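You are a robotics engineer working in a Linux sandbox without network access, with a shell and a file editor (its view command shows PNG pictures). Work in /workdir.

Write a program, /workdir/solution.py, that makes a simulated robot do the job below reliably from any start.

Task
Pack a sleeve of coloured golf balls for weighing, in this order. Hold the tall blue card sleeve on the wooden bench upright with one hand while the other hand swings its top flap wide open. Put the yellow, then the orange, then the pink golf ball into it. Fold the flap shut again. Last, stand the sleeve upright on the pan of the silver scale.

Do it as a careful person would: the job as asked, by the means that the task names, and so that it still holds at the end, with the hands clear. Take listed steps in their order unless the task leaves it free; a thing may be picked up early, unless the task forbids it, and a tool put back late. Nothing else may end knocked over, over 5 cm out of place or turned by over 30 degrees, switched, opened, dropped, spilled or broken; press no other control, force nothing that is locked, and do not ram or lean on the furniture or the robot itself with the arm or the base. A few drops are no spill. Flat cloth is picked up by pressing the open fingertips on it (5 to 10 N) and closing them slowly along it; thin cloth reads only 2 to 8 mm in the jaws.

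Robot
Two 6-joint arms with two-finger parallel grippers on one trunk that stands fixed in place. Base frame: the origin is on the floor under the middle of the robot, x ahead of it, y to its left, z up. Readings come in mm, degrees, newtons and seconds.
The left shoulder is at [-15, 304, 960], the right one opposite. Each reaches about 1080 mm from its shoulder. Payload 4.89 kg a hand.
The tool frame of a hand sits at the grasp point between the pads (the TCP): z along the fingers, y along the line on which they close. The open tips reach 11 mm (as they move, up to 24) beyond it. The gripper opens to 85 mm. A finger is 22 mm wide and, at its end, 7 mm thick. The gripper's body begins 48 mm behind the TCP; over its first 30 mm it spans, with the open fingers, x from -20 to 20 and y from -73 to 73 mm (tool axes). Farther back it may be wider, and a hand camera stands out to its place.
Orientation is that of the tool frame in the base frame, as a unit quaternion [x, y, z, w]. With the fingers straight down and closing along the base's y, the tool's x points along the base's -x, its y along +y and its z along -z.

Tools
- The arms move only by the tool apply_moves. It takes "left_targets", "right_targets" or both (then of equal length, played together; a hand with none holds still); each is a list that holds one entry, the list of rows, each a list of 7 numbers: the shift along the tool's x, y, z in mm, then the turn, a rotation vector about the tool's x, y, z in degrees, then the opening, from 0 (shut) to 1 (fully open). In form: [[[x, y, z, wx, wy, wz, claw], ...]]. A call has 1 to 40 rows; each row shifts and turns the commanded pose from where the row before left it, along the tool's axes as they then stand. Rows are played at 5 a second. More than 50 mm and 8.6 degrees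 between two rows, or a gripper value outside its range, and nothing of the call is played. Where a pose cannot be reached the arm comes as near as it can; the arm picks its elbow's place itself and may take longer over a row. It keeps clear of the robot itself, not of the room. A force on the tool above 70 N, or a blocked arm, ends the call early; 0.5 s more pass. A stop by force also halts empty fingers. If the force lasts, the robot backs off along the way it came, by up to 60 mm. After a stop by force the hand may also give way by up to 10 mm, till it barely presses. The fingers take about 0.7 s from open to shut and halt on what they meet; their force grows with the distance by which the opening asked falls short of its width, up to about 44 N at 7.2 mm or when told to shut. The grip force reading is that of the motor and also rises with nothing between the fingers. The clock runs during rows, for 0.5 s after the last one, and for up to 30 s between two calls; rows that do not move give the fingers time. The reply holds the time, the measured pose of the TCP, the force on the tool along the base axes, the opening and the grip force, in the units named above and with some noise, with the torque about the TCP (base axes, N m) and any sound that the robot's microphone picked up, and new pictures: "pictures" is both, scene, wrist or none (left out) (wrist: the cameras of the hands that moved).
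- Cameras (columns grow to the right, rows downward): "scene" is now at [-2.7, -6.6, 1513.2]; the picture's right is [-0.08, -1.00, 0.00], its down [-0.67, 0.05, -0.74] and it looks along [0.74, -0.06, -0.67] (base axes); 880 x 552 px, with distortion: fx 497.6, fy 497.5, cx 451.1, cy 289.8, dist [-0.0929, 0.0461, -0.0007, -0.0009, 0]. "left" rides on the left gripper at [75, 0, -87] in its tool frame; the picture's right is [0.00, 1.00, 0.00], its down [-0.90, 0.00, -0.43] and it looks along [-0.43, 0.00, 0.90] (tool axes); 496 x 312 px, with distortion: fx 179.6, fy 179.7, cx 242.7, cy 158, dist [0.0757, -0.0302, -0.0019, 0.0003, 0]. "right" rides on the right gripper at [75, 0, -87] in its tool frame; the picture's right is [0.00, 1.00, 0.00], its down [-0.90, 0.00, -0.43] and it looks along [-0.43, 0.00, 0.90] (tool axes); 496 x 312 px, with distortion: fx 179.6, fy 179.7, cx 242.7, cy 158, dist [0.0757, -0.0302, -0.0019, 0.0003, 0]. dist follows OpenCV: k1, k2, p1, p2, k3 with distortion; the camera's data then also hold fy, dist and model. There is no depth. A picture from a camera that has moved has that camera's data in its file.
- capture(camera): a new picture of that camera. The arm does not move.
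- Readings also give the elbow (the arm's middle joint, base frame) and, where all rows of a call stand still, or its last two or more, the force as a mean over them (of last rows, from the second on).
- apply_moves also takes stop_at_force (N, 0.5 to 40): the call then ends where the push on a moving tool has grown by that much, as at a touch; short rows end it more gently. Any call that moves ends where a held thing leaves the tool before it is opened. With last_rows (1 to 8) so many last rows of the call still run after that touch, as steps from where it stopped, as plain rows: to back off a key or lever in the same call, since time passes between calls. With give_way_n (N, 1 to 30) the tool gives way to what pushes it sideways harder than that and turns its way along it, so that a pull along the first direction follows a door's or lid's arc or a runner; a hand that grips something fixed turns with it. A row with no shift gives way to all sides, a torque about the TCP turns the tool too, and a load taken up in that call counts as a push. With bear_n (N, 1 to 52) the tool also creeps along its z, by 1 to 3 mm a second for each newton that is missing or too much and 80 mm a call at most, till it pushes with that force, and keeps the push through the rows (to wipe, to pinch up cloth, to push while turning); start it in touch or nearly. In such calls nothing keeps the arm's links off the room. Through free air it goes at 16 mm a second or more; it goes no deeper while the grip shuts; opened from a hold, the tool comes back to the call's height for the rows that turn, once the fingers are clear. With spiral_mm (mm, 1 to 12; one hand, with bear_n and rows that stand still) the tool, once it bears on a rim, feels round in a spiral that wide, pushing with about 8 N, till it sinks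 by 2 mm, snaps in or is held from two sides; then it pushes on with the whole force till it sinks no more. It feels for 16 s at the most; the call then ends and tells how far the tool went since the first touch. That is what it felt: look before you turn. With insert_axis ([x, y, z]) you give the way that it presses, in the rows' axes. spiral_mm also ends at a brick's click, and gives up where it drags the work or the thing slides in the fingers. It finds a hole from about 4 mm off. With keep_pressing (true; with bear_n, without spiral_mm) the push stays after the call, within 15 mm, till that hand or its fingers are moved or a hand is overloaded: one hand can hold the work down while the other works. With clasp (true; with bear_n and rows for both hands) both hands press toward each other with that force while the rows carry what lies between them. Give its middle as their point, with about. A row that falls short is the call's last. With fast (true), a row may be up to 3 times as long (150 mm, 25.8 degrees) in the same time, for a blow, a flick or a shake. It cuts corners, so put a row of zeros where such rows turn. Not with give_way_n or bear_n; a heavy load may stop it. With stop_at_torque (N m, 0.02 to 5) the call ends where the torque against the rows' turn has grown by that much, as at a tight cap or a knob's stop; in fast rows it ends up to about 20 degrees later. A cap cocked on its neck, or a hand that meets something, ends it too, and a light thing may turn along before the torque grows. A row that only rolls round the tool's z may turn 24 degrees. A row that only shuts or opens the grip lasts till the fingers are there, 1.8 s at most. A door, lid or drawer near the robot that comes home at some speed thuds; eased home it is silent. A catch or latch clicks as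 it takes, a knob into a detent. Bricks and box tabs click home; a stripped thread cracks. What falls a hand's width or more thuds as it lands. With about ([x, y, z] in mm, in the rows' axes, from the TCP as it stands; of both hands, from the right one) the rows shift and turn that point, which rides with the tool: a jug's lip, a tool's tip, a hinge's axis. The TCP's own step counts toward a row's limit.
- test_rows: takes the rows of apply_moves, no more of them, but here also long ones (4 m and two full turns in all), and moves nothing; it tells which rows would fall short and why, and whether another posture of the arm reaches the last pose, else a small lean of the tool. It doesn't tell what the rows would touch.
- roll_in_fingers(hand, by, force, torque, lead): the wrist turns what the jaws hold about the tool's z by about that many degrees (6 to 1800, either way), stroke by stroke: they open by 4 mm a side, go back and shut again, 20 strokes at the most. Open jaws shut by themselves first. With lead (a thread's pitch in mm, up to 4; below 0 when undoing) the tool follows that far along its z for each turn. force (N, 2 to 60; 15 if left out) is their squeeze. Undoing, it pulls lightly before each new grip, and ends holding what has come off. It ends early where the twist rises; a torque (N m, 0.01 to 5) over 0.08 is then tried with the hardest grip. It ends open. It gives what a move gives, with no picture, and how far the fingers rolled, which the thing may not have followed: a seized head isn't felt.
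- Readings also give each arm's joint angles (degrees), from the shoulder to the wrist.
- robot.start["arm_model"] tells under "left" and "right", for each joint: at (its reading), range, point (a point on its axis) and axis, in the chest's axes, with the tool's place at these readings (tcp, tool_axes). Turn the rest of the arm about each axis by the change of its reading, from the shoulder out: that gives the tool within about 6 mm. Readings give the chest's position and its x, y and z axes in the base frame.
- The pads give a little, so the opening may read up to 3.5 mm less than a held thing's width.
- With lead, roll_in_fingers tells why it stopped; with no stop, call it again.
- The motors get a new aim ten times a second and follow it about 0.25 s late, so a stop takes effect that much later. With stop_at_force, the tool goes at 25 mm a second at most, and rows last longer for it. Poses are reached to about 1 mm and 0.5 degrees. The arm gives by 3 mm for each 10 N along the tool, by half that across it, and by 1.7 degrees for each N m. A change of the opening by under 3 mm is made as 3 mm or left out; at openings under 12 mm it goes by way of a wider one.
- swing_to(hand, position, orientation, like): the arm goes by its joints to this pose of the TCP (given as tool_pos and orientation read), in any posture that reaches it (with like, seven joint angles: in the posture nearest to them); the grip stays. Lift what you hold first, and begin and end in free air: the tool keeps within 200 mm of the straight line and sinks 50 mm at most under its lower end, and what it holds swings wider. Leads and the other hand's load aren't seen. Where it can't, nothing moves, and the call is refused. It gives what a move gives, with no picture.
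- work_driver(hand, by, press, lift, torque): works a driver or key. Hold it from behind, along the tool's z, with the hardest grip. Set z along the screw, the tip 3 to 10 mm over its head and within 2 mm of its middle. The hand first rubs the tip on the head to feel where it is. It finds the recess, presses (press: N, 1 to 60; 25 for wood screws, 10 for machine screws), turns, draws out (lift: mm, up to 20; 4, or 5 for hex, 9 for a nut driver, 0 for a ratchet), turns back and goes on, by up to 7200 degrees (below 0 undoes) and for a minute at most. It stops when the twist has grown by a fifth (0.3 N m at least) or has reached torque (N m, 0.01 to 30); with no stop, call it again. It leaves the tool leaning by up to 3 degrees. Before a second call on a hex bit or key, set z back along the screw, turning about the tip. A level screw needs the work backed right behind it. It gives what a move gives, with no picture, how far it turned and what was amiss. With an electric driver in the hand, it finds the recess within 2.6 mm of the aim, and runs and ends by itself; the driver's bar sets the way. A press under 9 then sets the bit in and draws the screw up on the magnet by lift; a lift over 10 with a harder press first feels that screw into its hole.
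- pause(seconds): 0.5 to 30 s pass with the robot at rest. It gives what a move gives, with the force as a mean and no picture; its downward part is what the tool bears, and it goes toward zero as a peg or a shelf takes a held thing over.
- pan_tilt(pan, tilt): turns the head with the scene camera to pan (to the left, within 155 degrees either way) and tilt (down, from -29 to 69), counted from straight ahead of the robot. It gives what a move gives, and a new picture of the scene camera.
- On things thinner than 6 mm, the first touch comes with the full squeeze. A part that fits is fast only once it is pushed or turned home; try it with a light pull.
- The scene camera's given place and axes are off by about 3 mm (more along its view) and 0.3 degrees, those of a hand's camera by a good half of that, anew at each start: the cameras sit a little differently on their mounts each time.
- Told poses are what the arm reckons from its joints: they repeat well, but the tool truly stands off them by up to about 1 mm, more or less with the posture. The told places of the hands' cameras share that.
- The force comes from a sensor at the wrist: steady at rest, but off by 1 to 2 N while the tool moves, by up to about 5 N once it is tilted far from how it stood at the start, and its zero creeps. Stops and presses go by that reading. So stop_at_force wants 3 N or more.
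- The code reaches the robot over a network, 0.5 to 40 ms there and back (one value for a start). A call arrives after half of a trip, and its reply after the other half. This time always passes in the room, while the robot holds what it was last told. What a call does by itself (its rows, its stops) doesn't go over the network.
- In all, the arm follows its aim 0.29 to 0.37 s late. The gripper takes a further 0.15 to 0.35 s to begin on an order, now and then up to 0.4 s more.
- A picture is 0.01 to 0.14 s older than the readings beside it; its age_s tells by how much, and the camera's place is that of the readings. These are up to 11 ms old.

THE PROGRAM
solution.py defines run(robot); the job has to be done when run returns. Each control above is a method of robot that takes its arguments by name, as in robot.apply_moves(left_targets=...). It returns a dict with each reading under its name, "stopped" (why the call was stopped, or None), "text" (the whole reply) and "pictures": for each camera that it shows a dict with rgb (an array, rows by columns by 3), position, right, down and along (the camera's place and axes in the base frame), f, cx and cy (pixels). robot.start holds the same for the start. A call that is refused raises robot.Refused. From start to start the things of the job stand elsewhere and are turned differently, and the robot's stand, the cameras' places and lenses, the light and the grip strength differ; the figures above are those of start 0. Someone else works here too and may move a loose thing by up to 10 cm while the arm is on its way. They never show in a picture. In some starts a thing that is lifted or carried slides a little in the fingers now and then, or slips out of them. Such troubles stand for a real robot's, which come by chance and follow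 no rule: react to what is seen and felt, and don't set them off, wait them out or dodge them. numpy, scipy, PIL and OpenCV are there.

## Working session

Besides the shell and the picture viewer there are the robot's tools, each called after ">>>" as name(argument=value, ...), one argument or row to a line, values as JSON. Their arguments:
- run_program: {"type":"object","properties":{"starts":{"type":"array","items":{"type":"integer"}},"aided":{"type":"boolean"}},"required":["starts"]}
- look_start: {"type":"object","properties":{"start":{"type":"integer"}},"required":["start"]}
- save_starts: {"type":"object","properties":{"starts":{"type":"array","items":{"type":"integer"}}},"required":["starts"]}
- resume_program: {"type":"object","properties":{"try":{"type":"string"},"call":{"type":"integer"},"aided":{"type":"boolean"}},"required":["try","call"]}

Start 0 reads:
t: 0.0
left_tool_pos: [384.6, 49.6, 1224.4]
left_orientation: [-0.001, 1.0, -0.001, 0.001]
left_contact_force: [0.0, 0.0, 0.0]
left_ft_torque: [0.0, 0.0, 0.0]
left_grip_width: 85.1
left_finger_force: 0.1
left_joint angles: [33.0, -1.3, 0.0, 79.3, 78.1, 90.0, 33.0]
left_elbow: [48.1, 419.0, 1385.0]
right_tool_pos: [326.7, -208.1, 1323.0]
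right_orientation: [-0.001, 1.0, 0.0, 0.0]
right_contact_force: [0.0, 0.0, 0.0]
right_ft_torque: [0.0, 0.0, 0.0]
right_grip_width: 85.1
right_finger_force: 0.0
right_joint angles: [15.2, -17.1, 0.0, 76.7, 59.6, 90.0, 15.2]
right_elbow: [-62.0, -445.9, 1366.2]
chest position: [-0.1, -0.0, 960.1]
chest axes: [[1.0, 0.0004, 0.0], [-0.0004, 1.0, 0.0], [0.0, 0.0, 1.0]]
head pan, tilt: [-4.6, 42.1]
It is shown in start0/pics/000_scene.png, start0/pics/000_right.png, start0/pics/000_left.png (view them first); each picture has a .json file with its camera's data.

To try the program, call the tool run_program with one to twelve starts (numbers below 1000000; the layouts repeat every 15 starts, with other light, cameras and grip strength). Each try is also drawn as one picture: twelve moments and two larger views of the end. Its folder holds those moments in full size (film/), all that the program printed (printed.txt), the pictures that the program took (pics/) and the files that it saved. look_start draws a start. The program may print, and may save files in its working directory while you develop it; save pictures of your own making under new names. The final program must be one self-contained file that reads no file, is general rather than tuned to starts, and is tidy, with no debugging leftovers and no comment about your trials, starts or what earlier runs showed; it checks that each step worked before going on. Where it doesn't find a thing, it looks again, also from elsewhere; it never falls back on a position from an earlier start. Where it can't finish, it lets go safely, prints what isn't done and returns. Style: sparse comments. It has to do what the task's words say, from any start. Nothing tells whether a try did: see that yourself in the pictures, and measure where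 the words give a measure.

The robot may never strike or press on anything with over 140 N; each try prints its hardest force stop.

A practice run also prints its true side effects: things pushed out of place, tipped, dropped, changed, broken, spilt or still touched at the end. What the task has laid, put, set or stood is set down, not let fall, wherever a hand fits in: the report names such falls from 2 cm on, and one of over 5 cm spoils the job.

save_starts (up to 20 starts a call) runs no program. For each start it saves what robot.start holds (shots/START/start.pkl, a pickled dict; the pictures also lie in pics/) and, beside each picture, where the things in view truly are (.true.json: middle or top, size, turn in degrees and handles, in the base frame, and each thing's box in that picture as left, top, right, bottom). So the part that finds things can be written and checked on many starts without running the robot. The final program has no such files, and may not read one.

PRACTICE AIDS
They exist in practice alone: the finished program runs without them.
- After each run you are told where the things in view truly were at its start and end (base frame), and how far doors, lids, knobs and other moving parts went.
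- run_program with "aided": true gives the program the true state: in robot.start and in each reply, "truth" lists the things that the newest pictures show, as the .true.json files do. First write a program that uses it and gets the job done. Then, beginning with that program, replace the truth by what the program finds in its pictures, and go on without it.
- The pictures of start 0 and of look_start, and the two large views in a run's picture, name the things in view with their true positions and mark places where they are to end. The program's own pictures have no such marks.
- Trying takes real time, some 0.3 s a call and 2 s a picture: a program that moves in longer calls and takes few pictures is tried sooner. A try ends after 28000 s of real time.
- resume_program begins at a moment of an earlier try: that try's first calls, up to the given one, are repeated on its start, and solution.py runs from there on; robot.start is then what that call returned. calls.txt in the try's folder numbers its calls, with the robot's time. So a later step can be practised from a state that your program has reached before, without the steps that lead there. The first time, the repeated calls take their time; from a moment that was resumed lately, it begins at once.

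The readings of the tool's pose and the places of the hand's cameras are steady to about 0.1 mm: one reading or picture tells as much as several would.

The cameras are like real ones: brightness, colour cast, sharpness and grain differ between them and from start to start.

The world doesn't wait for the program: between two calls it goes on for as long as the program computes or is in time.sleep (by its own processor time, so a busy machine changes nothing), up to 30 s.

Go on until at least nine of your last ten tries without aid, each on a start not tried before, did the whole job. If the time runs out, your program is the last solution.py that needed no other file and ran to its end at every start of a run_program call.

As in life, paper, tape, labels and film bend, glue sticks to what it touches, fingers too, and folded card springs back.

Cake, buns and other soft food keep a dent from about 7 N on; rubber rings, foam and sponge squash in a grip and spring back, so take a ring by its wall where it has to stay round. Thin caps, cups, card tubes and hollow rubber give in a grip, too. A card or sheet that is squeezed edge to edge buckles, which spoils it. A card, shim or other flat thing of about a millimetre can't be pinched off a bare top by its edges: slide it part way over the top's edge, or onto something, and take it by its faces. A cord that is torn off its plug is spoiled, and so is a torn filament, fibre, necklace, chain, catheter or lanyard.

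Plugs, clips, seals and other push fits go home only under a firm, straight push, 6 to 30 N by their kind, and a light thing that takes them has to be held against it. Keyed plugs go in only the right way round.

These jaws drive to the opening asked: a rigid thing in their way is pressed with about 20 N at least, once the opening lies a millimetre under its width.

```bash
cd /workdir; ls -laR . | head -50; cat start0/pics/*.json; nproc; free -g; python3 -c "import cv2, numpy, scipy; print(cv2.__version__, numpy.__version__, scipy.__version__)"
```

```text
.:
total 16
drwxr-xr-x  4 agent agent 4096 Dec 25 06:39 .
drwxr-xr-x 22 root  root  4096 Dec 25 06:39 ..
drwxr-xr-x  2 agent agent 4096 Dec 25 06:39 pics
drwxr-xr-x  3 agent agent 4096 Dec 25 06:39 start0

./pics:
total 8
drwxr-xr-x 2 agent agent 4096 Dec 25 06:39 .
drwxr-xr-x 4 agent agent 4096 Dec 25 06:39 ..

./start0:
total 12
drwxr-xr-x 3 agent agent 4096 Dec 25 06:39 .
drwxr-xr-x 4 agent agent 4096 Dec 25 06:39 ..
drwxr-xr-x 2 agent agent 4096 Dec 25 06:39 pics

./start0/pics:
total 1112
drwxr-xr-x 2 agent agent   4096 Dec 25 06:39 .
drwxr-xr-x 3 agent agent   4096 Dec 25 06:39 ..
-rw-r--r-- 1 agent agent    273 Jan  1  1970 000_left.json
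-rw-r--r-- 1 agent agent 202194 Jan  1  1970 000_left.png
-rw-r--r-- 1 agent agent    264 Jan  1  1970 000_right.json
-rw-r--r-- 1 agent agent 201067 Jan  1  1970 000_right.png
-rw-r--r-- 1 agent agent    271 Jan  1  1970 000_scene.json
-rw-r--r-- 1 agent agent 704714 Jan  1  1970 000_scene.png
{"position": [310.4, 49.1, 1313.0], "right": [-0.0002, 1.0, -0.0015], "down": [0.9018, 0.0008, 0.4321], "along": [0.4321, -0.0012, -0.9018], "f": 179.6, "cx": 242.7, "cy": 158.0, "fy": 179.7, "dist": [0.0757, -0.0302, -0.0019, 0.0003, 0], "model": "radial", "age_s": 0.036}{"position": [250.8, -208.7, 1410.1], "right": [0.0, 1.0, -0.0], "down": [0.902, -0.0001, 0.4316], "along": [0.4316, -0.0, -0.902], "f": 179.6, "cx": 242.7, "cy": 158.0, "fy": 179.7, "dist": [0.0757, -0.0302, -0.0019, 0.0003, 0], "model": "radial", "age_s": 0.043}{"position": [-2.7, -6.6, 1513.2], "right": [-0.0794, -0.9968, 0.0], "down": [-0.6679, 0.0532, -0.7423], "along": [0.74, -0.0589, -0.67], "f": 497.6, "cx": 451.1, "cy": 289.8, "fy": 497.5, "dist": [-0.0929, 0.0461, -0.0007, -0.0009, 0], "model": "radial", "age_s": 0.041}2
               total        used        free      shared  buff/cache   available
Mem:               3           0           3           0           0           3
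Swap:              0           0           0
4.12.0 2.3.5 1.16.1
```

View /workdir/start0/pics/000_scene.png

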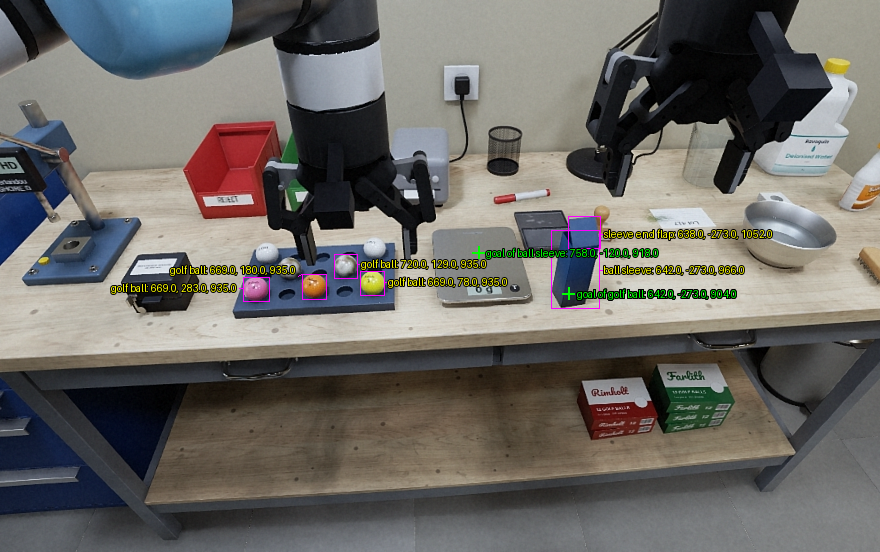

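View /workdir/start0/pics/000_left.png

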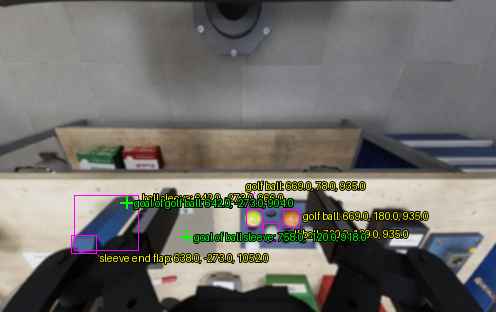

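View /workdir/start0/pics/000_right.png

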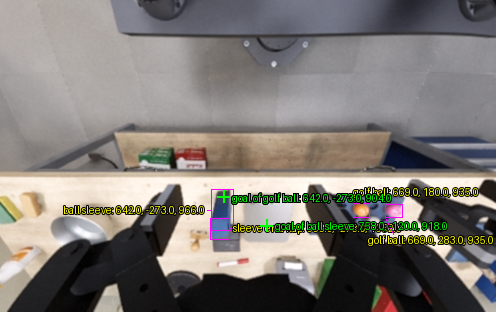

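>>> save_starts(
  starts=[0,1,2,3,4,5,6,7,8,9,10,11,12,13,14],
)

```text
shots/0: start.pkl, pics/000_scene.true.json, pics/000_right.true.json, pics/000_left.true.json
shots/1: start.pkl, pics/000_scene.true.json, pics/000_right.true.json, pics/000_left.true.json
shots/2: start.pkl, pics/000_scene.true.json, pics/000_right.true.json, pics/000_left.true.json
shots/3: start.pkl, pics/000_scene.true.json, pics/000_right.true.json, pics/000_left.true.json
shots/4: start.pkl, pics/000_scene.true.json, pics/000_right.true.json, pics/000_left.true.json
shots/5: start.pkl, pics/000_scene.true.json, pics/000_right.true.json, pics/000_left.true.json
shots/6: start.pkl, pics/000_scene.true.json, pics/000_right.true.json, pics/000_left.true.json
shots/7: start.pkl, pics/000_scene.true.json, pics/000_right.true.json, pics/000_left.true.json
shots/8: start.pkl, pics/000_scene.true.json, pics/000_right.true.json, pics/000_left.true.json
shots/9: start.pkl, pics/000_scene.true.json, pics/000_right.true.json, pics/000_left.true.json
shots/10: start.pkl, pics/000_scene.true.json, pics/000_right.true.json, pics/000_left.true.json
shots/11: start.pkl, pics/000_scene.true.json, pics/000_right.true.json, pics/000_left.true.json
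shots/12: start.pkl, pics/000_scene.true.json, pics/000_right.true.json, pics/000_left.true.json
shots/13: start.pkl, pics/000_scene.true.json, pics/000_right.true.json, pics/000_left.true.json
shots/14: start.pkl, pics/000_scene.true.json, pics/000_right.true.json, pics/000_left.true.json
```

```bash
cd /workdir; ls -R shots/0; cat shots/0/pics/000_scene.true.json; echo; python3 -c "
import pickle
d=pickle.load(open('shots/0/start.pkl','rb'))
for k,v in d.items():
    if k=='pictures':
        for c,p in v.items(): print(c,{a:(b if a!='rgb' else b.shape) for a,b in p.items()})
    else: print(repr(k),v)
"
```

```text
shots/0:
pics
start.pkl

shots/0/pics:
000_left.json
000_left.png
000_left.true.json
000_right.json
000_right.png
000_right.true.json
000_scene.json
000_scene.png
000_scene.true.json
{"time_s": 0.0, "things": [{"name": "ball sleeve", "centre": [642.0, -273.0, 966.0], "size": [47.0, 47.0, 133.0], "yaw": -82.0, "tilt": 0, "foot_top_z": [900.0, 1033.0], "box": [551, 230, 599, 308]}, {"name": "sleeve end flap", "centre": [638.0, -273.0, 1052.0], "handles": [[650.0, -272.0, 1064.0]], "moves": "turns", "axis": [0.14, -0.99, 0.0], "pivot": [619.0, -276.0, 1033.0], "now": 44.8, "shut_open": [0.0, 150.0], "box": [568, 216, 600, 248]}, {"name": "golf ball", "centre": [669.0, 78.0, 935.0], "size": [43.0, 43.0, 43.0], "yaw": -100.0, "tilt": 70, "foot_top_z": [905.0, 965.0], "box": [360, 271, 384, 295]}, {"name": "golf ball", "centre": [669.0, 180.0, 935.0], "size": [43.0, 43.0, 43.0], "yaw": -110.0, "tilt": 70, "foot_top_z": [905.0, 966.0], "box": [302, 274, 326, 299]}, {"name": "golf ball", "centre": [669.0, 283.0, 935.0], "size": [43.0, 43.0, 43.0], "yaw": -79.0, "tilt": 70, "foot_top_z": [907.0, 964.0], "box": [243, 277, 269, 301]}, {"name": "kitchen scale pan", "top":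 [758.0, -120.0, 918.0], "size": [146.0, 140.0], "yaw": -90.0}, {"name": "golf ball", "centre": [720.0, 129.0, 935.0], "size": [43.0, 43.0, 43.0], "yaw": -107.0, "tilt": 70, "foot_top_z": [907.0, 963.0], "box": [334, 254, 357, 278]}]}
'stopped' None
'text' t: 0.0
left_tool_pos: [384.6, 49.6, 1224.4]
left_orientation: [-0.001, 1.0, -0.001, 0.001]
left_contact_force: [0.0, 0.0, 0.0]
left_ft_torque: [0.0, 0.0, 0.0]
left_grip_width: 85.1
left_finger_force: 0.1
left_joint angles: [33.0, -1.3, 0.0, 79.3, 78.1, 90.0, 33.0]
left_elbow: [48.1, 419.0, 1385.0]
right_tool_pos: [326.7, -208.1, 1323.0]
right_orientation: [-0.001, 1.0, 0.0, 0.0]
right_contact_force: [0.0, 0.0, 0.0]
right_ft_torque: [0.0, 0.0, 0.0]
right_grip_width: 85.1
right_finger_force: 0.0
right_joint angles: [15.2, -17.1, 0.0, 76.7, 59.6, 90.0, 15.2]
right_elbow: [-62.0, -445.9, 1366.2]
chest position: [-0.1, -0.0, 960.1]
chest axes: [[1.0, 0.0004, 0.0], [-0.0004, 1.0, 0.0], [0.0, 0.0, 1.0]]
head pan, tilt: [-4.6, 42.1]
't' 0.0
'left_tool_pos' [384.6, 49.6, 1224.4]
'left_orientation' [-0.001, 1.0, -0.001, 0.001]
'left_contact_force' [0.0, 0.0, 0.0]
'left_ft_torque' [0.0, 0.0, 0.0]
'left_grip_width' 85.1
'left_finger_force' 0.1
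'left_joint angles' [33.0, -1.3, 0.0, 79.3, 78.1, 90.0, 33.0]
'left_elbow' [48.1, 419.0, 1385.0]
'right_tool_pos' [326.7, -208.1, 1323.0]
'right_orientation' [-0.001, 1.0, 0.0, 0.0]
'right_contact_force' [0.0, 0.0, 0.0]
'right_ft_torque' [0.0, 0.0, 0.0]
'right_grip_width' 85.1
'right_finger_force' 0.0
'right_joint angles' [15.2, -17.1, 0.0, 76.7, 59.6, 90.0, 15.2]
'right_elbow' [-62.0, -445.9, 1366.2]
'chest position' [-0.1, -0.0, 960.1]
'chest axes' [[1.0, 0.0004, 0.0], [-0.0004, 1.0, 0.0], [0.0, 0.0, 1.0]]
'head pan, tilt' [-4.6, 42.1]
scene {'position': array([  -2.7,   -6.6, 1513.2]), 'right': array([-0.0794, -0.9968,  0.    ]), 'down': array([-0.6679,  0.0532, -0.7423]), 'along': array([ 0.74  , -0.0589, -0.67  ]), 'f': 497.6, 'cx': 451.1, 'cy': 289.8, 'fy': 497.5, 'dist': array([-0.0929,  0.0461, -0.0007, -0.0009,  0.    ]), 'model': 'radial', 'age_s': 0.041, 'rgb': (552, 880, 3)}
right {'position': array([ 250.8, -208.7, 1410.1]), 'right': array([ 0.,  1., -0.]), 'down': array([ 9.020e-01, -1.000e-04,  4.316e-01]), 'along': array([ 0.4316, -0.    , -0.902 ]), 'f': 179.6, 'cx': 242.7, 'cy': 158.0, 'fy': 179.7, 'dist': array([ 0.0757, -0.0302, -0.0019,  0.0003,  0.    ]), 'model': 'radial', 'age_s': 0.043, 'rgb': (312, 496, 3)}
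left {'position': array([ 310.4,   49.1, 1313. ]), 'right': array([-2.0e-04,  1.0e+00, -1.5e-03]), 'down': array([9.018e-01, 8.000e-04, 4.321e-01]), 'along': array([ 0.4321, -0.0012, -0.9018]), 'f': 179.6, 'cx': 242.7, 'cy': 158.0, 'fy': 179.7, 'dist': array([ 0.0757, -0.0302, -0.0019,  0.0003,  0.    ]), 'model': 'radial', 'age_s': 0.036, 'rgb': (312, 496, 3)}
'arm_model' {'left': {'at': [32.98, -1.29, 0.0, 79.3, 78.08, 89.97, 33.03], 'range': [[-170.0, 170.0], [-95.0, 112.0], [0.0, 0.0], [2.0, 164.0], [-66.0, 273.0], [-170.0, 170.0], [-175.0, 175.0]], 'point': [[60.0, 420.0, 0.0], [-15.1, 304.2, 0.0], [-15.1, 304.2, 0.0], [48.2, 419.3, 424.9], [369.8, 210.6, 506.4], [300.7, 104.1, 506.4], [384.7, 49.5, 406.5]], 'axis': [[0.0, 0.0, -1.0], [0.5443, 0.8389, 0.0], [0.0, 0.0, 0.0], [0.5443, 0.8389, 0.0], [-0.5443, -0.8389, 0.0], [0.8389, -0.5443, 0.0014], [-0.0009, 0.0012, 1.0]], 'slides': [False, False, False, False, False, False, False], 'tcp': [384.8, 49.4, 264.5], 'tool_axes': [[-1.0, -0.001, -0.0009], [-0.001, 1.0, -0.0012], [0.0009, -0.0012, -1.0]]}, 'right': {'at': [15.24, -17.09, 0.0, 76.65, 59.58, 90.0, 15.2], 'range': [[-170.0, 170.0], [-95.0, 112.0], [0.0, 0.0], [2.0, 164.0], [-66.0, 273.0], [-170.0, 170.0], [-175.0, 175.0]], 'point': [[60.0, -420.0, 0.0], [23.7, -286.9, 0.0], [23.7, -286.9, 0.0], [-62.3, -446.1, 406.2], [263.7, -357.3, 604.8], [230.4, -234.7, 604.8], [326.9, -208.4, 504.9]], 'axis': [[0.0, 0.0, 1.0], [-0.2628, 0.9649, 0.0], [0.0, 0.0, 0.0], [-0.2628, 0.9649, 0.0], [0.2628, -0.9649, 0.0], [-0.9649, -0.2628, -0.0004], [0.0003, 0.0001, -1.0]], 'slides': [False, False, False, False, False, False, False], 'tcp': [326.9, -208.4, 362.8], 'tool_axes': [[-1.0, -0.0006, -0.0003], [-0.0006, 1.0, 0.0001], [0.0003, 0.0001, -1.0]]}}
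```

```bash
cd /workdir; python3 -c "
import pickle,json
for s in range(15):
    d=pickle.load(open(f'shots/{s}/start.pkl','rb'))
    print('==',s,d['left_tool_pos'],d['right_tool_pos'],d['head pan, tilt'],d['chest position'],d['pictures']['scene']['position'], d['left_orientation'], d['right_orientation'])
    for t in json.load(open(f'shots/{s}/pics/000_scene.true.json'))['things']:
        t.pop('box',None)
        if t['name']=='golf ball': print('   ball',t['centre'],end='')
        else: print('  ',t)
    print()
"
python3 -c "
from PIL import Image
for k in range(4):
    W=Image.new('RGB',(1760,1104))
    for i in range(4):
        s=k*4+i
        if s<15: W.paste(Image.open(f'shots/{s}/pics/000_scene.png'),((i%2)*880,(i//2)*552))
    W.save(f'/tmp/m{k}.png')
"
```

```text
== 0 [384.6, 49.6, 1224.4] [326.7, -208.1, 1323.0] [-4.6, 42.1] [-0.1, -0.0, 960.1] [  -2.7   -6.6 1513.2] [-0.001, 1.0, -0.001, 0.001] [-0.001, 1.0, 0.0, 0.0]
   {'name': 'ball sleeve', 'centre': [642.0, -273.0, 966.0], 'size': [47.0, 47.0, 133.0], 'yaw': -82.0, 'tilt': 0, 'foot_top_z': [900.0, 1033.0]}
   {'name': 'sleeve end flap', 'centre': [638.0, -273.0, 1052.0], 'handles': [[650.0, -272.0, 1064.0]], 'moves': 'turns', 'axis': [0.14, -0.99, 0.0], 'pivot': [619.0, -276.0, 1033.0], 'now': 44.8, 'shut_open': [0.0, 150.0]}
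   ball [669.0, 78.0, 935.0]   ball [669.0, 180.0, 935.0]   ball [669.0, 283.0, 935.0]   {'name': 'kitchen scale pan', 'top': [758.0, -120.0, 918.0], 'size': [146.0, 140.0], 'yaw': -90.0}
   ball [720.0, 129.0, 935.0]
== 1 [383.9, 56.5, 1287.0] [404.1, -247.0, 1279.9] [-4.8, 37.5] [-0.1, 0.1, 960.0] [ 4.0000e-01 -7.3000e+00  1.5201e+03] [-0.001, 1.0, 0.0, 0.0] [-0.002, 1.0, 0.0, 0.001]
   {'name': 'ball sleeve', 'centre': [634.0, -296.0, 966.0], 'size': [47.0, 47.0, 133.0], 'yaw': -49.0, 'tilt': 0, 'foot_top_z': [900.0, 1033.0]}
   {'name': 'sleeve end flap', 'centre': [631.0, -298.0, 1052.0], 'handles': [[640.0, -291.0, 1064.0]], 'moves': 'turns', 'axis': [0.66, -0.75, 0.0], 'pivot': [616.0, -311.0, 1033.0], 'now': 44.8, 'shut_open': [0.0, 150.0]}
   ball [619.0, 128.0, 935.0]   ball [619.0, 230.0, 935.0]   ball [619.0, 333.0, 935.0]   {'name': 'kitchen scale pan', 'top': [708.0, -70.0, 918.0], 'size': [146.0, 140.0], 'yaw': -90.0}
   {'name': 'kitchen scale tare button', 'centre': [604.0, -125.0, 919.0], 'handles': [[604.0, -125.0, 921.0]], 'moves': 'slides', 'axis': [0.0, 0.0, -1.0], 'now': -0.0, 'shut_open': [0.0, 2.0]}

== 2 [383.2, 62.7, 1224.1] [403.7, -248.5, 1276.3] [12.0, 39.4] [0.0, -0.1, 959.7] [  -2.5   17.8 1517.2] [-0.001, 1.0, 0.0, 0.001] [0.0, 1.0, 0.0, 0.0]
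   {'name': 'ball sleeve', 'centre': [589.0, -266.0, 966.0], 'size': [47.0, 47.0, 133.0], 'yaw': 87.0, 'tilt': 0, 'foot_top_z': [900.0, 1033.0]}
   {'name': 'sleeve end flap', 'centre': [593.0, -266.0, 1052.0], 'handles': [[581.0, -265.0, 1064.0]], 'moves': 'turns', 'axis': [0.06, 1.0, 0.0], 'pivot': [613.0, -267.0, 1033.0], 'now': 44.8, 'shut_open': [0.0, 150.0]}
   ball [619.0, 78.0, 935.0]   ball [619.0, 180.0, 935.0]   ball [619.0, 283.0, 935.0]   {'name': 'kitchen scale pan', 'top': [708.0, -120.0, 918.0], 'size': [146.0, 140.0], 'yaw': -90.0}
   ball [670.0, 129.0, 935.0]   {'name': 'kitchen scale tare button', 'centre': [604.0, -175.0, 919.0], 'handles': [[604.0, -175.0, 921.0]], 'moves': 'slides', 'axis': [0.0, 0.0, -1.0], 'now': -0.0, 'shut_open': [0.0, 2.0]}
   ball [670.0, 232.0, 935.0]   {'name': 'blue sample tray', 'centre': [670.0, 180.0, 910.0], 'size': [280.0, 176.0, 20.0], 'yaw': 90.0, 'tilt': 0, 'foot_top_z': [900.0, 920.0]}
   ball [721.0, 78.0, 935.0]
== 3 [386.8, 33.0, 1260.7] [335.8, -335.0, 1349.8] [-19.3, 45.3] [-0.0, -0.1, 959.9] [  -9.5  -26.8 1508.5] [0.0, 1.0, 0.0, 0.0] [0.0, 1.0, 0.0, 0.0]
   {'name': 'ball sleeve', 'centre': [638.0, -480.0, 966.0], 'size': [47.0, 47.0, 133.0], 'yaw': 10.0, 'tilt': 0, 'foot_top_z': [900.0, 1033.0]}
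   {'name': 'sleeve end flap', 'centre': [639.0, -484.0, 1052.0], 'handles': [[637.0, -472.0, 1064.0]], 'moves': 'turns', 'axis': [0.98, 0.18, 0.0], 'pivot': [642.0, -503.0, 1033.0], 'now': 44.8, 'shut_open': [0.0, 150.0]}
   ball [669.0, 28.0, 935.0]   ball [669.0, 130.0, 935.0]   ball [669.0, 233.0, 935.0]   {'name': 'kitchen scale pan', 'top': [758.0, -170.0, 918.0], 'size': [146.0, 140.0], 'yaw': -90.0}

== 4 [387.6, 17.1, 1224.0] [339.7, -330.9, 1323.3] [-17.0, 46.2] [-0.1, 0.0, 960.1] [  -9.2  -23.5 1507.3] [0.0, 1.0, 0.0, 0.0] [-0.001, 1.0, -0.001, 0.0]
   {'name': 'ball sleeve', 'centre': [592.0, -391.0, 966.0], 'size': [47.0, 47.0, 133.0], 'yaw': 36.0, 'tilt': 0, 'foot_top_z': [900.0, 1033.0]}
   {'name': 'sleeve end flap', 'centre': [594.0, -394.0, 1052.0], 'handles': [[588.0, -385.0, 1064.0]], 'moves': 'turns', 'axis': [0.81, 0.59, 0.0], 'pivot': [606.0, -410.0, 1033.0], 'now': 44.8, 'shut_open': [0.0, 150.0]}
   ball [619.0, 78.0, 935.0]   ball [619.0, 180.0, 935.0]   ball [619.0, 283.0, 935.0]   {'name': 'kitchen scale pan', 'top': [708.0, -120.0, 918.0], 'size': [146.0, 140.0], 'yaw': -90.0}
   ball [670.0, 129.0, 935.0]   {'name': 'kitchen scale tare button', 'centre': [604.0, -175.0, 919.0], 'handles': [[604.0, -175.0, 921.0]], 'moves': 'slides', 'axis': [0.0, 0.0, -1.0], 'now': -0.0, 'shut_open': [0.0, 2.0]}
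   ball [721.0, 78.0, 935.0]
== 5 [385.3, 37.0, 1224.0] [429.9, -359.4, 1259.8] [-2.2, 43.3] [0.1, 0.1, 959.9] [  -3.4   -3.2 1511.5] [0.001, 1.0, 0.001, 0.0] [0.0, 1.0, 0.0, 0.0]
   {'name': 'ball sleeve', 'centre': [700.0, -388.0, 966.0], 'size': [47.0, 47.0, 133.0], 'yaw': 25.0, 'tilt': 0, 'foot_top_z': [900.0, 1033.0]}
   {'name': 'sleeve end flap', 'centre': [702.0, -392.0, 1052.0], 'handles': [[697.0, -381.0, 1064.0]], 'moves': 'turns', 'axis': [0.9, 0.43, 0.0], 'pivot': [710.0, -409.0, 1033.0], 'now': 44.8, 'shut_open': [0.0, 150.0]}
   ball [619.0, 127.0, 935.0]   ball [619.0, 230.0, 935.0]   ball [619.0, 333.0, 935.0]   {'name': 'kitchen scale pan', 'top': [708.0, -70.0, 918.0], 'size': [146.0, 140.0], 'yaw': -90.0}
   {'name': 'kitchen scale tare button', 'centre': [604.0, -125.0, 919.0], 'handles': [[604.0, -125.0, 921.0]], 'moves': 'slides', 'axis': [0.0, 0.0, -1.0], 'now': -0.0, 'shut_open': [0.0, 2.0]}
   ball [670.0, 179.0, 935.0]   {'name': 'kitchen scale', 'centre': [690.0, -70.0, 909.0], 'size': [170.0, 220.0, 18.0], 'yaw': -90.0, 'tilt': 0, 'foot_top_z': [900.0, 918.0]}

== 6 [387.4, 23.9, 1223.7] [452.9, -394.1, 1269.6] [-8.1, 43.5] [0.0, -0.0, 959.9] [  -4.3  -11.6 1511.2] [0.0, 1.0, 0.0, 0.0] [-0.001, 1.0, -0.001, 0.001]
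   {'name': 'ball sleeve', 'centre': [640.0, -376.0, 966.0], 'size': [47.0, 47.0, 133.0], 'yaw': 100.0, 'tilt': 0, 'foot_top_z': [900.0, 1033.0]}
   {'name': 'sleeve end flap', 'centre': [644.0, -375.0, 1052.0], 'handles': [[633.0, -377.0, 1064.0]], 'moves': 'turns', 'axis': [-0.17, 0.99, 0.0], 'pivot': [663.0, -372.0, 1033.0], 'now': 44.8, 'shut_open': [0.0, 150.0]}
   ball [619.0, 28.0, 935.0]   ball [619.0, 130.0, 935.0]   ball [619.0, 233.0, 935.0]   {'name': 'kitchen scale pan', 'top': [708.0, -170.0, 918.0], 'size': [146.0, 140.0], 'yaw': -90.0}
   ball [670.0, 79.0, 935.0]   {'name': 'kitchen scale tare button', 'centre': [604.0, -225.0, 919.0], 'handles': [[604.0, -225.0, 921.0]], 'moves': 'slides', 'axis': [0.0, 0.0, -1.0], 'now': -0.0, 'shut_open': [0.0, 2.0]}
   ball [670.0, 182.0, 935.0]   {'name': 'blue sample tray', 'centre': [670.0, 130.0, 910.0], 'size': [280.0, 176.0, 20.0], 'yaw': 90.0, 'tilt': 0, 'foot_top_z': [900.0, 920.0]}
   ball [721.0, 28.0, 935.0]
== 7 [377.6, 89.5, 1224.0] [487.2, -276.4, 1224.6] [2.1, 46.3] [0.1, 0.1, 960.1] [  -5.7    2.9 1507.2] [-0.001, 1.0, 0.0, 0.0] [-0.002, 1.0, 0.001, 0.003]
   {'name': 'ball sleeve', 'centre': [672.0, -301.0, 966.0], 'size': [47.0, 47.0, 133.0], 'yaw': 42.0, 'tilt': 0, 'foot_top_z': [900.0, 1033.0]}
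   {'name': 'sleeve end flap', 'centre': [675.0, -304.0, 1052.0], 'handles': [[667.0, -295.0, 1064.0]], 'moves': 'turns', 'axis': [0.74, 0.67, 0.0], 'pivot': [688.0, -318.0, 1033.0], 'now': 44.8, 'shut_open': [0.0, 150.0]}
   ball [669.0, 128.0, 935.0]   ball [669.0, 230.0, 935.0]   ball [669.0, 333.0, 935.0]   {'name': 'kitchen scale pan', 'top': [758.0, -70.0, 918.0], 'size': [146.0, 140.0], 'yaw': -90.0}
   {'name': 'kitchen scale tare button', 'centre': [654.0, -125.0, 919.0], 'handles': [[654.0, -125.0, 921.0]], 'moves': 'slides', 'axis': [0.0, 0.0, -1.0], 'now': -0.0, 'shut_open': [0.0, 2.0]}
   {'name': 'rubber stamp', 'centre': [820.0, -330.0, 939.0], 'size': [62.0, 32.0, 78.0], 'yaw': -99.0, 'tilt': 0, 'foot_top_z': [900.0, 978.0], 'handles': [[820.0, -330.0, 961.0]]}

== 8 [387.6, 0.2, 1280.2] [380.7, -283.1, 1298.4] [-6.4, 51.6] [-0.1, 0.0, 960.0] [ -11.    -8.4 1500. ] [0.0, 1.0, 0.0, -0.001] [0.0, 1.0, 0.0, 0.0]
   {'name': 'ball sleeve', 'centre': [576.0, -361.0, 966.0], 'size': [47.0, 47.0, 133.0], 'yaw': 25.0, 'tilt': 0, 'foot_top_z': [900.0, 1033.0]}
   {'name': 'sleeve end flap', 'centre': [578.0, -365.0, 1052.0], 'handles': [[573.0, -354.0, 1064.0]], 'moves': 'turns', 'axis': [0.91, 0.42, 0.0], 'pivot': [586.0, -382.0, 1033.0], 'now': 44.8, 'shut_open': [0.0, 150.0]}
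   ball [619.0, 27.0, 935.0]   ball [619.0, 130.0, 935.0]   ball [619.0, 233.0, 935.0]   {'name': 'kitchen scale pan', 'top': [708.0, -170.0, 918.0], 'size': [146.0, 140.0], 'yaw': -90.0}
   {'name': 'kitchen scale tare button', 'centre': [604.0, -225.0, 919.0], 'handles': [[604.0, -225.0, 921.0]], 'moves': 'slides', 'axis': [0.0, 0.0, -1.0], 'now': -0.0, 'shut_open': [0.0, 2.0]}

== 9 [384.2, 52.0, 1223.9] [384.4, -276.9, 1344.7] [-12.0, 32.5] [0.1, 0.2, 959.8] [ 1.4000e+00 -1.8600e+01  1.5278e+03] [0.0, 1.0, 0.0, 0.0] [0.0, 1.0, 0.001, 0.0]
   {'name': 'ball sleeve', 'centre': [668.0, -260.0, 966.0], 'size': [47.0, 47.0, 133.0], 'yaw': -1.0, 'tilt': 0, 'foot_top_z': [900.0, 1033.0]}
   {'name': 'sleeve end flap', 'centre': [668.0, -264.0, 1052.0], 'handles': [[668.0, -252.0, 1064.0]], 'moves': 'turns', 'axis': [1.0, -0.01, 0.0], 'pivot': [668.0, -283.0, 1033.0], 'now': 44.8, 'shut_open': [0.0, 150.0]}
   ball [619.0, 77.0, 935.0]   ball [619.0, 180.0, 935.0]   ball [619.0, 283.0, 935.0]   {'name': 'kitchen scale pan', 'top': [708.0, -120.0, 918.0], 'size': [146.0, 140.0], 'yaw': -90.0}
   ball [670.0, 129.0, 935.0]   {'name': 'kitchen scale tare button', 'centre': [604.0, -175.0, 919.0], 'handles': [[604.0, -175.0, 921.0]], 'moves': 'slides', 'axis': [0.0, 0.0, -1.0], 'now': -0.0, 'shut_open': [0.0, 2.0]}
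   {'name': 'blue sample tray', 'centre': [670.0, 180.0, 910.0], 'size': [280.0, 176.0, 20.0], 'yaw': 90.0, 'tilt': 0, 'foot_top_z': [900.0, 920.0]}
   ball [670.0, 231.0, 935.0]   ball [721.0, 77.0, 935.0]
== 10 [384.2, 55.4, 1284.4] [317.5, -223.5, 1337.2] [2.2, 41.0] [0.1, 0.1, 960.0] [  -1.8    3.2 1514.8] [0.0, 1.0, 0.0, 0.0] [0.0, 1.0, 0.0, 0.0]
   {'name': 'ball sleeve', 'centre': [698.0, -342.0, 966.0], 'size': [47.0, 47.0, 133.0], 'yaw': 83.0, 'tilt': 0, 'foot_top_z': [900.0, 1033.0]}
   {'name': 'sleeve end flap', 'centre': [702.0, -342.0, 1052.0], 'handles': [[690.0, -341.0, 1064.0]], 'moves': 'turns', 'axis': [0.11, 0.99, 0.0], 'pivot': [721.0, -345.0, 1033.0], 'now': 44.8, 'shut_open': [0.0, 150.0]}
   ball [669.0, 127.0, 935.0]   ball [669.0, 230.0, 935.0]   ball [669.0, 333.0, 935.0]   {'name': 'kitchen scale pan', 'top': [758.0, -70.0, 918.0], 'size': [146.0, 140.0], 'yaw': -90.0}

== 11 [387.7, -13.6, 1224.1] [348.3, -440.7, 1307.3] [-3.9, 51.9] [0.0, -0.1, 959.7] [ -10.9   -5.1 1499.6] [-0.001, 1.0, 0.0, 0.0] [-0.001, 1.0, -0.002, 0.0]
   {'name': 'ball sleeve', 'centre': [600.0, -491.0, 966.0], 'size': [47.0, 47.0, 133.0], 'yaw': -19.0, 'tilt': 0, 'foot_top_z': [900.0, 1033.0]}
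   {'name': 'sleeve end flap', 'centre': [599.0, -495.0, 1052.0], 'handles': [[603.0, -483.0, 1064.0]], 'moves': 'turns', 'axis': [0.95, -0.32, 0.0], 'pivot': [593.0, -513.0, 1033.0], 'now': 44.8, 'shut_open': [0.0, 150.0]}
   ball [669.0, 28.0, 935.0]   ball [669.0, 130.0, 935.0]   ball [669.0, 233.0, 935.0]   {'name': 'kitchen scale pan', 'top': [758.0, -170.0, 918.0], 'size': [146.0, 140.0], 'yaw': -90.0}
   ball [720.0, 79.0, 935.0]
== 12 [385.2, 44.1, 1224.0] [324.7, -212.2, 1334.1] [3.5, 34.6] [-0.1, 0.1, 960.0] [   2.1    5.5 1524.5] [0.0, 1.0, 0.0, 0.0] [0.0, 1.0, 0.0, 0.0]
   {'name': 'ball sleeve', 'centre': [720.0, -295.0, 966.0], 'size': [47.0, 47.0, 133.0], 'yaw': 65.0, 'tilt': 0, 'foot_top_z': [900.0, 1033.0]}
   {'name': 'sleeve end flap', 'centre': [724.0, -296.0, 1052.0], 'handles': [[713.0, -291.0, 1064.0]], 'moves': 'turns', 'axis': [0.43, 0.9, 0.0], 'pivot': [741.0, -305.0, 1033.0], 'now': 44.8, 'shut_open': [0.0, 150.0]}
   ball [719.0, 78.0, 935.0]   ball [719.0, 180.0, 935.0]   ball [719.0, 283.0, 935.0]   {'name': 'kitchen scale pan', 'top': [808.0, -120.0, 918.0], 'size': [146.0, 140.0], 'yaw': -90.0}

== 13 [369.0, 120.7, 1288.7] [326.3, -210.5, 1350.2] [4.9, 35.2] [0.1, 0.1, 960.1] [   1.6    7.6 1523.5] [0.0, 1.0, 0.0, 0.0] [0.0, 1.0, 0.0, 0.0]
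   {'name': 'ball sleeve', 'centre': [691.0, -265.0, 966.0], 'size': [47.0, 47.0, 133.0], 'yaw': 98.0, 'tilt': 0, 'foot_top_z': [900.0, 1033.0]}
   {'name': 'sleeve end flap', 'centre': [695.0, -264.0, 1052.0], 'handles': [[683.0, -266.0, 1064.0]], 'moves': 'turns', 'axis': [-0.14, 0.99, 0.0], 'pivot': [714.0, -262.0, 1033.0], 'now': 44.8, 'shut_open': [0.0, 150.0]}
   ball [719.0, 77.0, 935.0]   ball [719.0, 180.0, 935.0]   ball [719.0, 283.0, 935.0]   {'name': 'kitchen scale pan', 'top': [808.0, -120.0, 918.0], 'size': [146.0, 140.0], 'yaw': -90.0}

== 14 [380.2, 77.1, 1297.9] [324.5, -212.4, 1331.6] [-9.0, 27.8] [-0.0, 0.2, 960.0] [   4.2  -14.2 1535.1] [0.0, 1.0, 0.0, 0.0] [-0.002, 1.0, -0.001, -0.001]
   {'name': 'ball sleeve', 'centre': [654.0, -348.0, 966.0], 'size': [47.0, 47.0, 133.0], 'yaw': 18.0, 'tilt': 0, 'foot_top_z': [900.0, 1033.0]}
   {'name': 'sleeve end flap', 'centre': [655.0, -352.0, 1052.0], 'handles': [[652.0, -340.0, 1064.0]], 'moves': 'turns', 'axis': [0.95, 0.31, 0.0], 'pivot': [661.0, -370.0, 1033.0], 'now': 44.8, 'shut_open': [0.0, 150.0]}
   ball [719.0, 78.0, 935.0]   ball [719.0, 180.0, 935.0]   ball [719.0, 283.0, 935.0]   {'name': 'kitchen scale pan', 'top': [808.0, -120.0, 918.0], 'size': [146.0, 140.0], 'yaw': -90.0}
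```

View /tmp/m0.png

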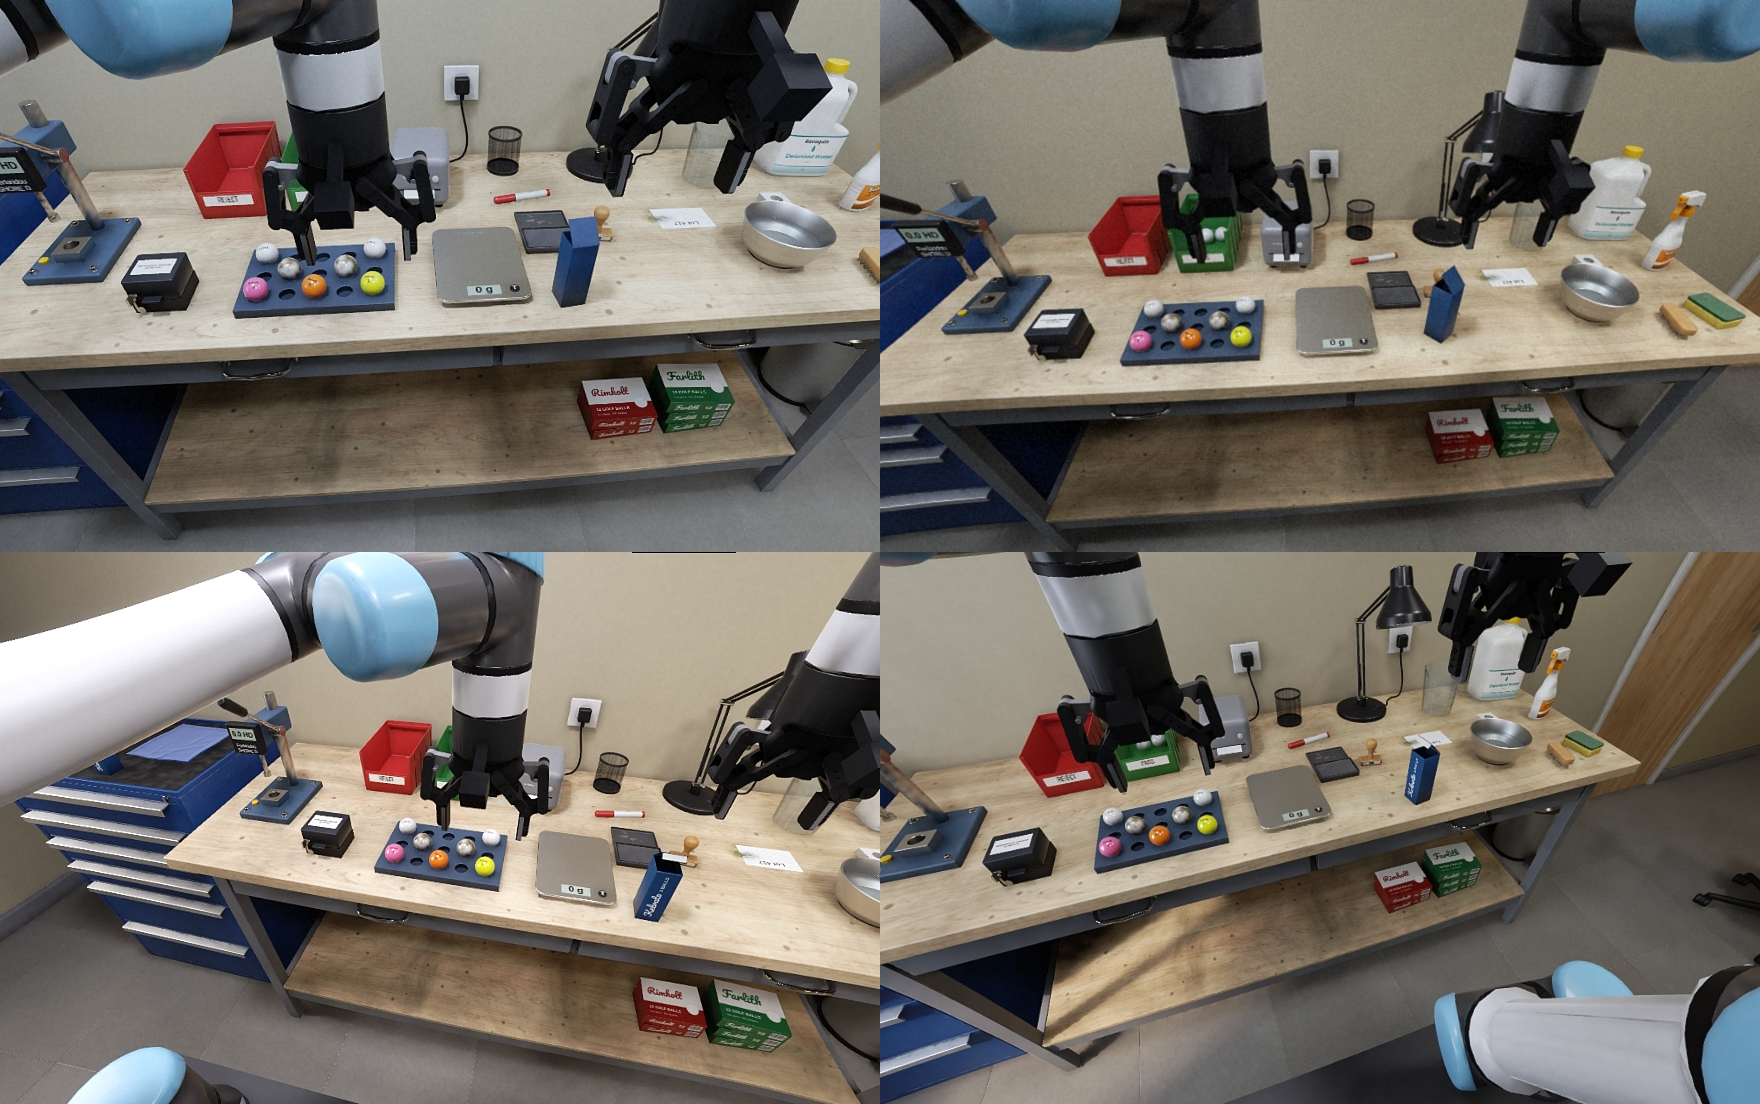

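```bash
cd /workdir; python3 -c "
from PIL import Image, ImageDraw
import json
W=Image.new('RGB',(5*360,3*440))
for s in range(15):
    im=Image.open(f'shots/{s}/pics/000_scene.png')
    T=json.load(open(f'shots/{s}/pics/000_scene.true.json'))['things']
    b=T[0]['box']; cx=(b[0]+b[2])//2; cy=(b[1]+b[3])//2-8
    c=im.crop((cx-45,cy-55,cx+45,cy+55)).resize((360,440),Image.BICUBIC)
    ImageDraw.Draw(c).text((3,3),f'{s} yaw {T[0][\"yaw\"]}',fill=(255,0,0))
    W.paste(c,((s%5)*360,(s//5)*440))
W.save('/tmp/z.png')
"
```

```text
(no output)
```

View /tmp/z.png

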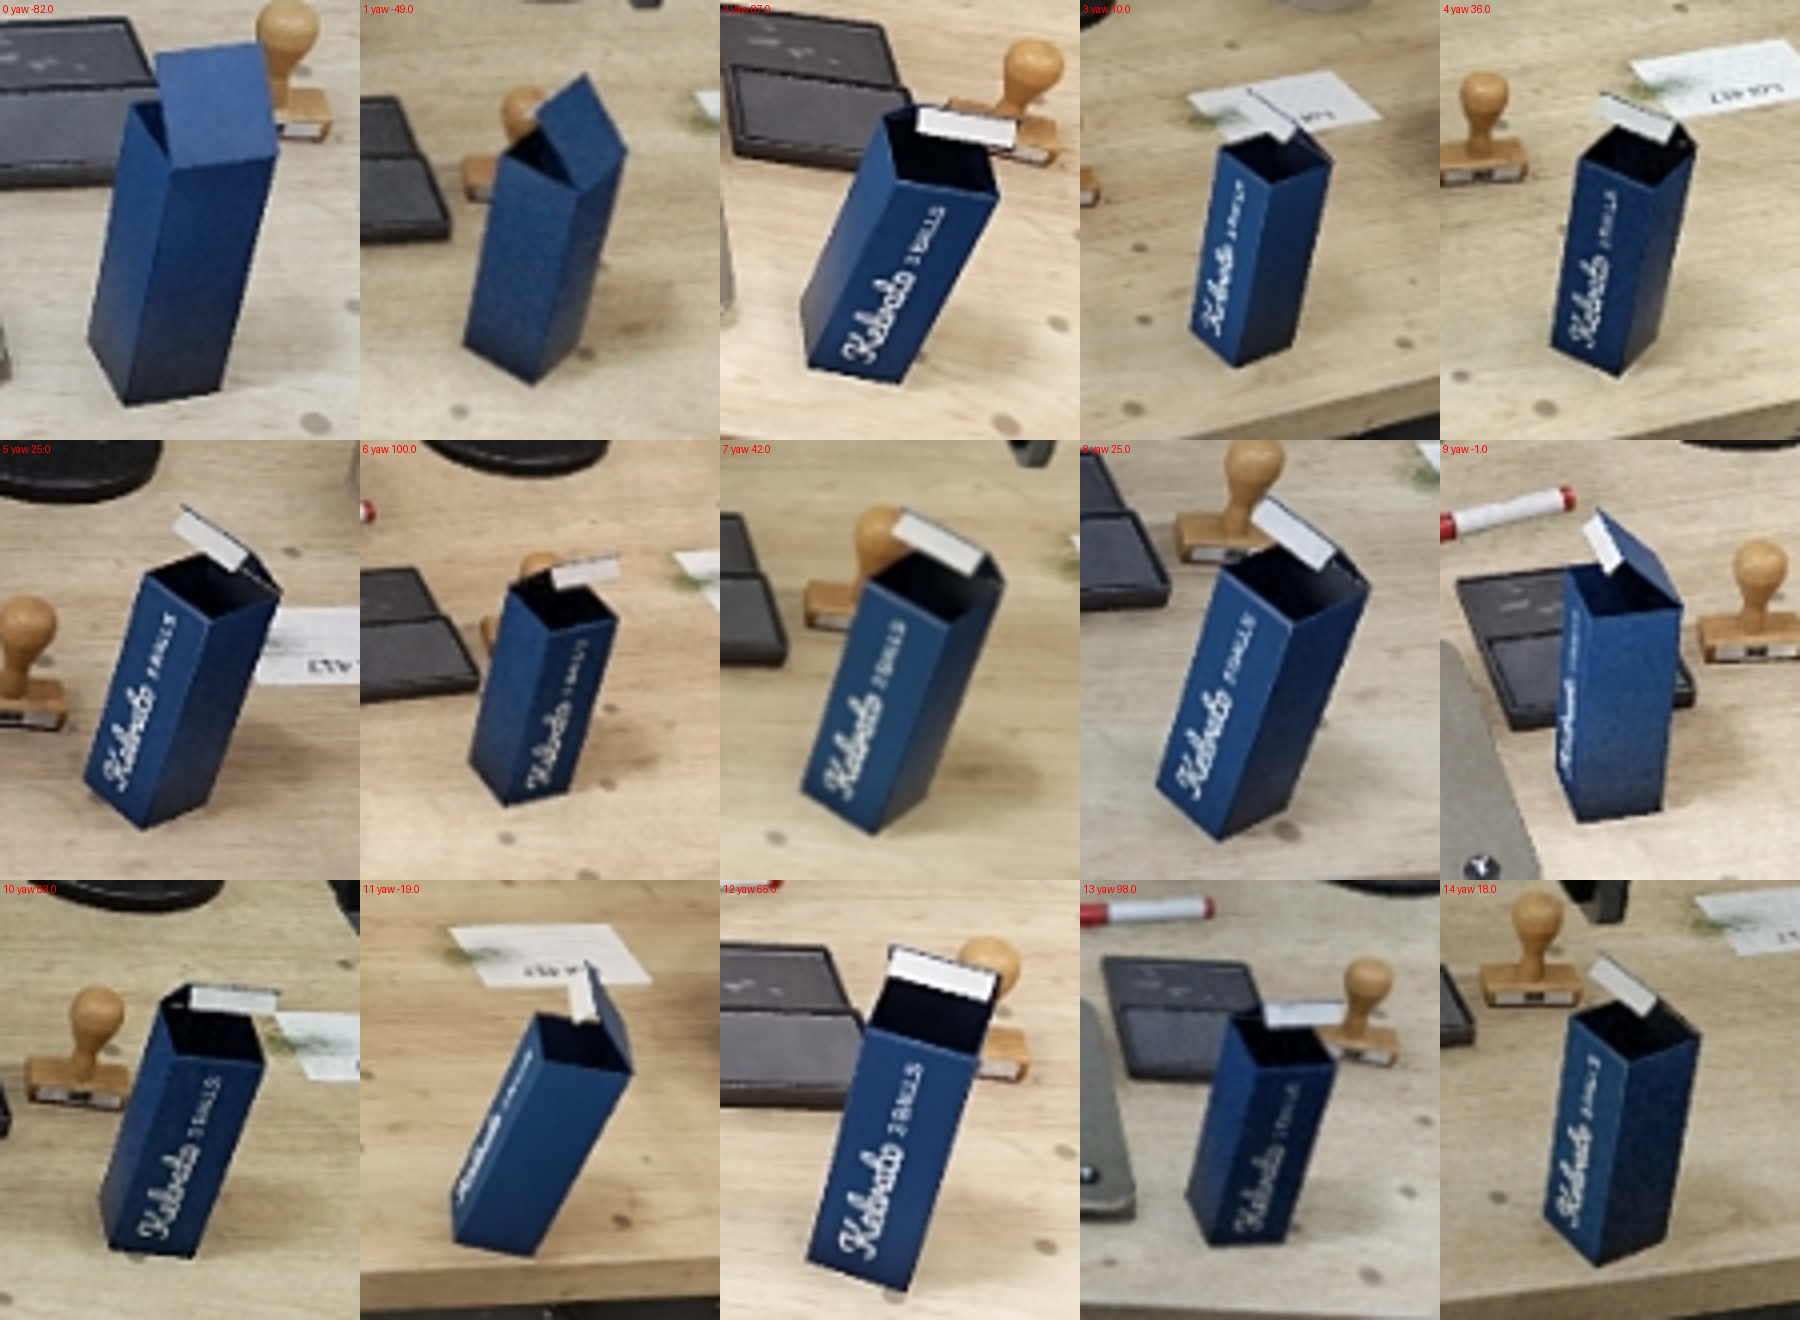

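```bash
mkdir -p /workdir/dev; cd /workdir; cat > dev/cam.py <<'E'
import numpy as np, cv2, pickle, json
def project(c,P):
    P=np.asarray(P,float); d=P-np.asarray(c['position'])
    x=d@np.asarray(c['right']); y=d@np.asarray(c['down']); z=d@np.asarray(c['along'])
    x=x/z;y=y/z; k1,k2,p1,p2,k3=c['dist']; r=x*x+y*y
    g=1+k1*r+k2*r*r+k3*r**3
    return np.stack([c['cx']+c['f']*(x*g+2*p1*x*y+p2*(r+2*x*x)), c['cy']+c['fy']*(y*g+p1*(r+2*y*y)+2*p2*x*y)],-1)
def ortho(c,z,x0,x1,y0,y1,s=1):
    xs=np.arange(x1,x0,-s); ys=np.arange(y1,y0,-s)
    X,Y=np.meshgrid(xs,ys,indexing='ij')
    uv=project(c,np.stack([X,Y,np.full(X.shape,z)],-1)).astype(np.float32)
    return cv2.remap(c['rgb'],uv[...,0],uv[...,1],cv2.INTER_CUBIC)
def load(s): return pickle.load(open(f'/workdir/shots/{s}/start.pkl','rb'))
def truth(s): return json.load(open(f'/workdir/shots/{s}/pics/000_scene.true.json'))['things']
E
python3 -c "
import sys; sys.path.insert(0,'dev')
from cam import *
d=load(3); c=d['pictures']['scene']
o=ortho(c,900,450,1250,-1100,600).copy()
for x in range(500,1250,100):
    cv2.line(o,(0,1250-x),(1700,1250-x),(255,0,0),1); cv2.putText(o,str(x),(0,1250-x-2),0,.5,(255,0,0))
for y in range(-1000,600,100):
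    cv2.line(o,(600-y,0),(600-y,800),(255,0,0),1); cv2.putText(o,str(y),(600-y+2,790),0,.5,(255,255,0))
cv2.imwrite('/tmp/o.png',o[...,::-1])
"
```

```text
(no output)
```

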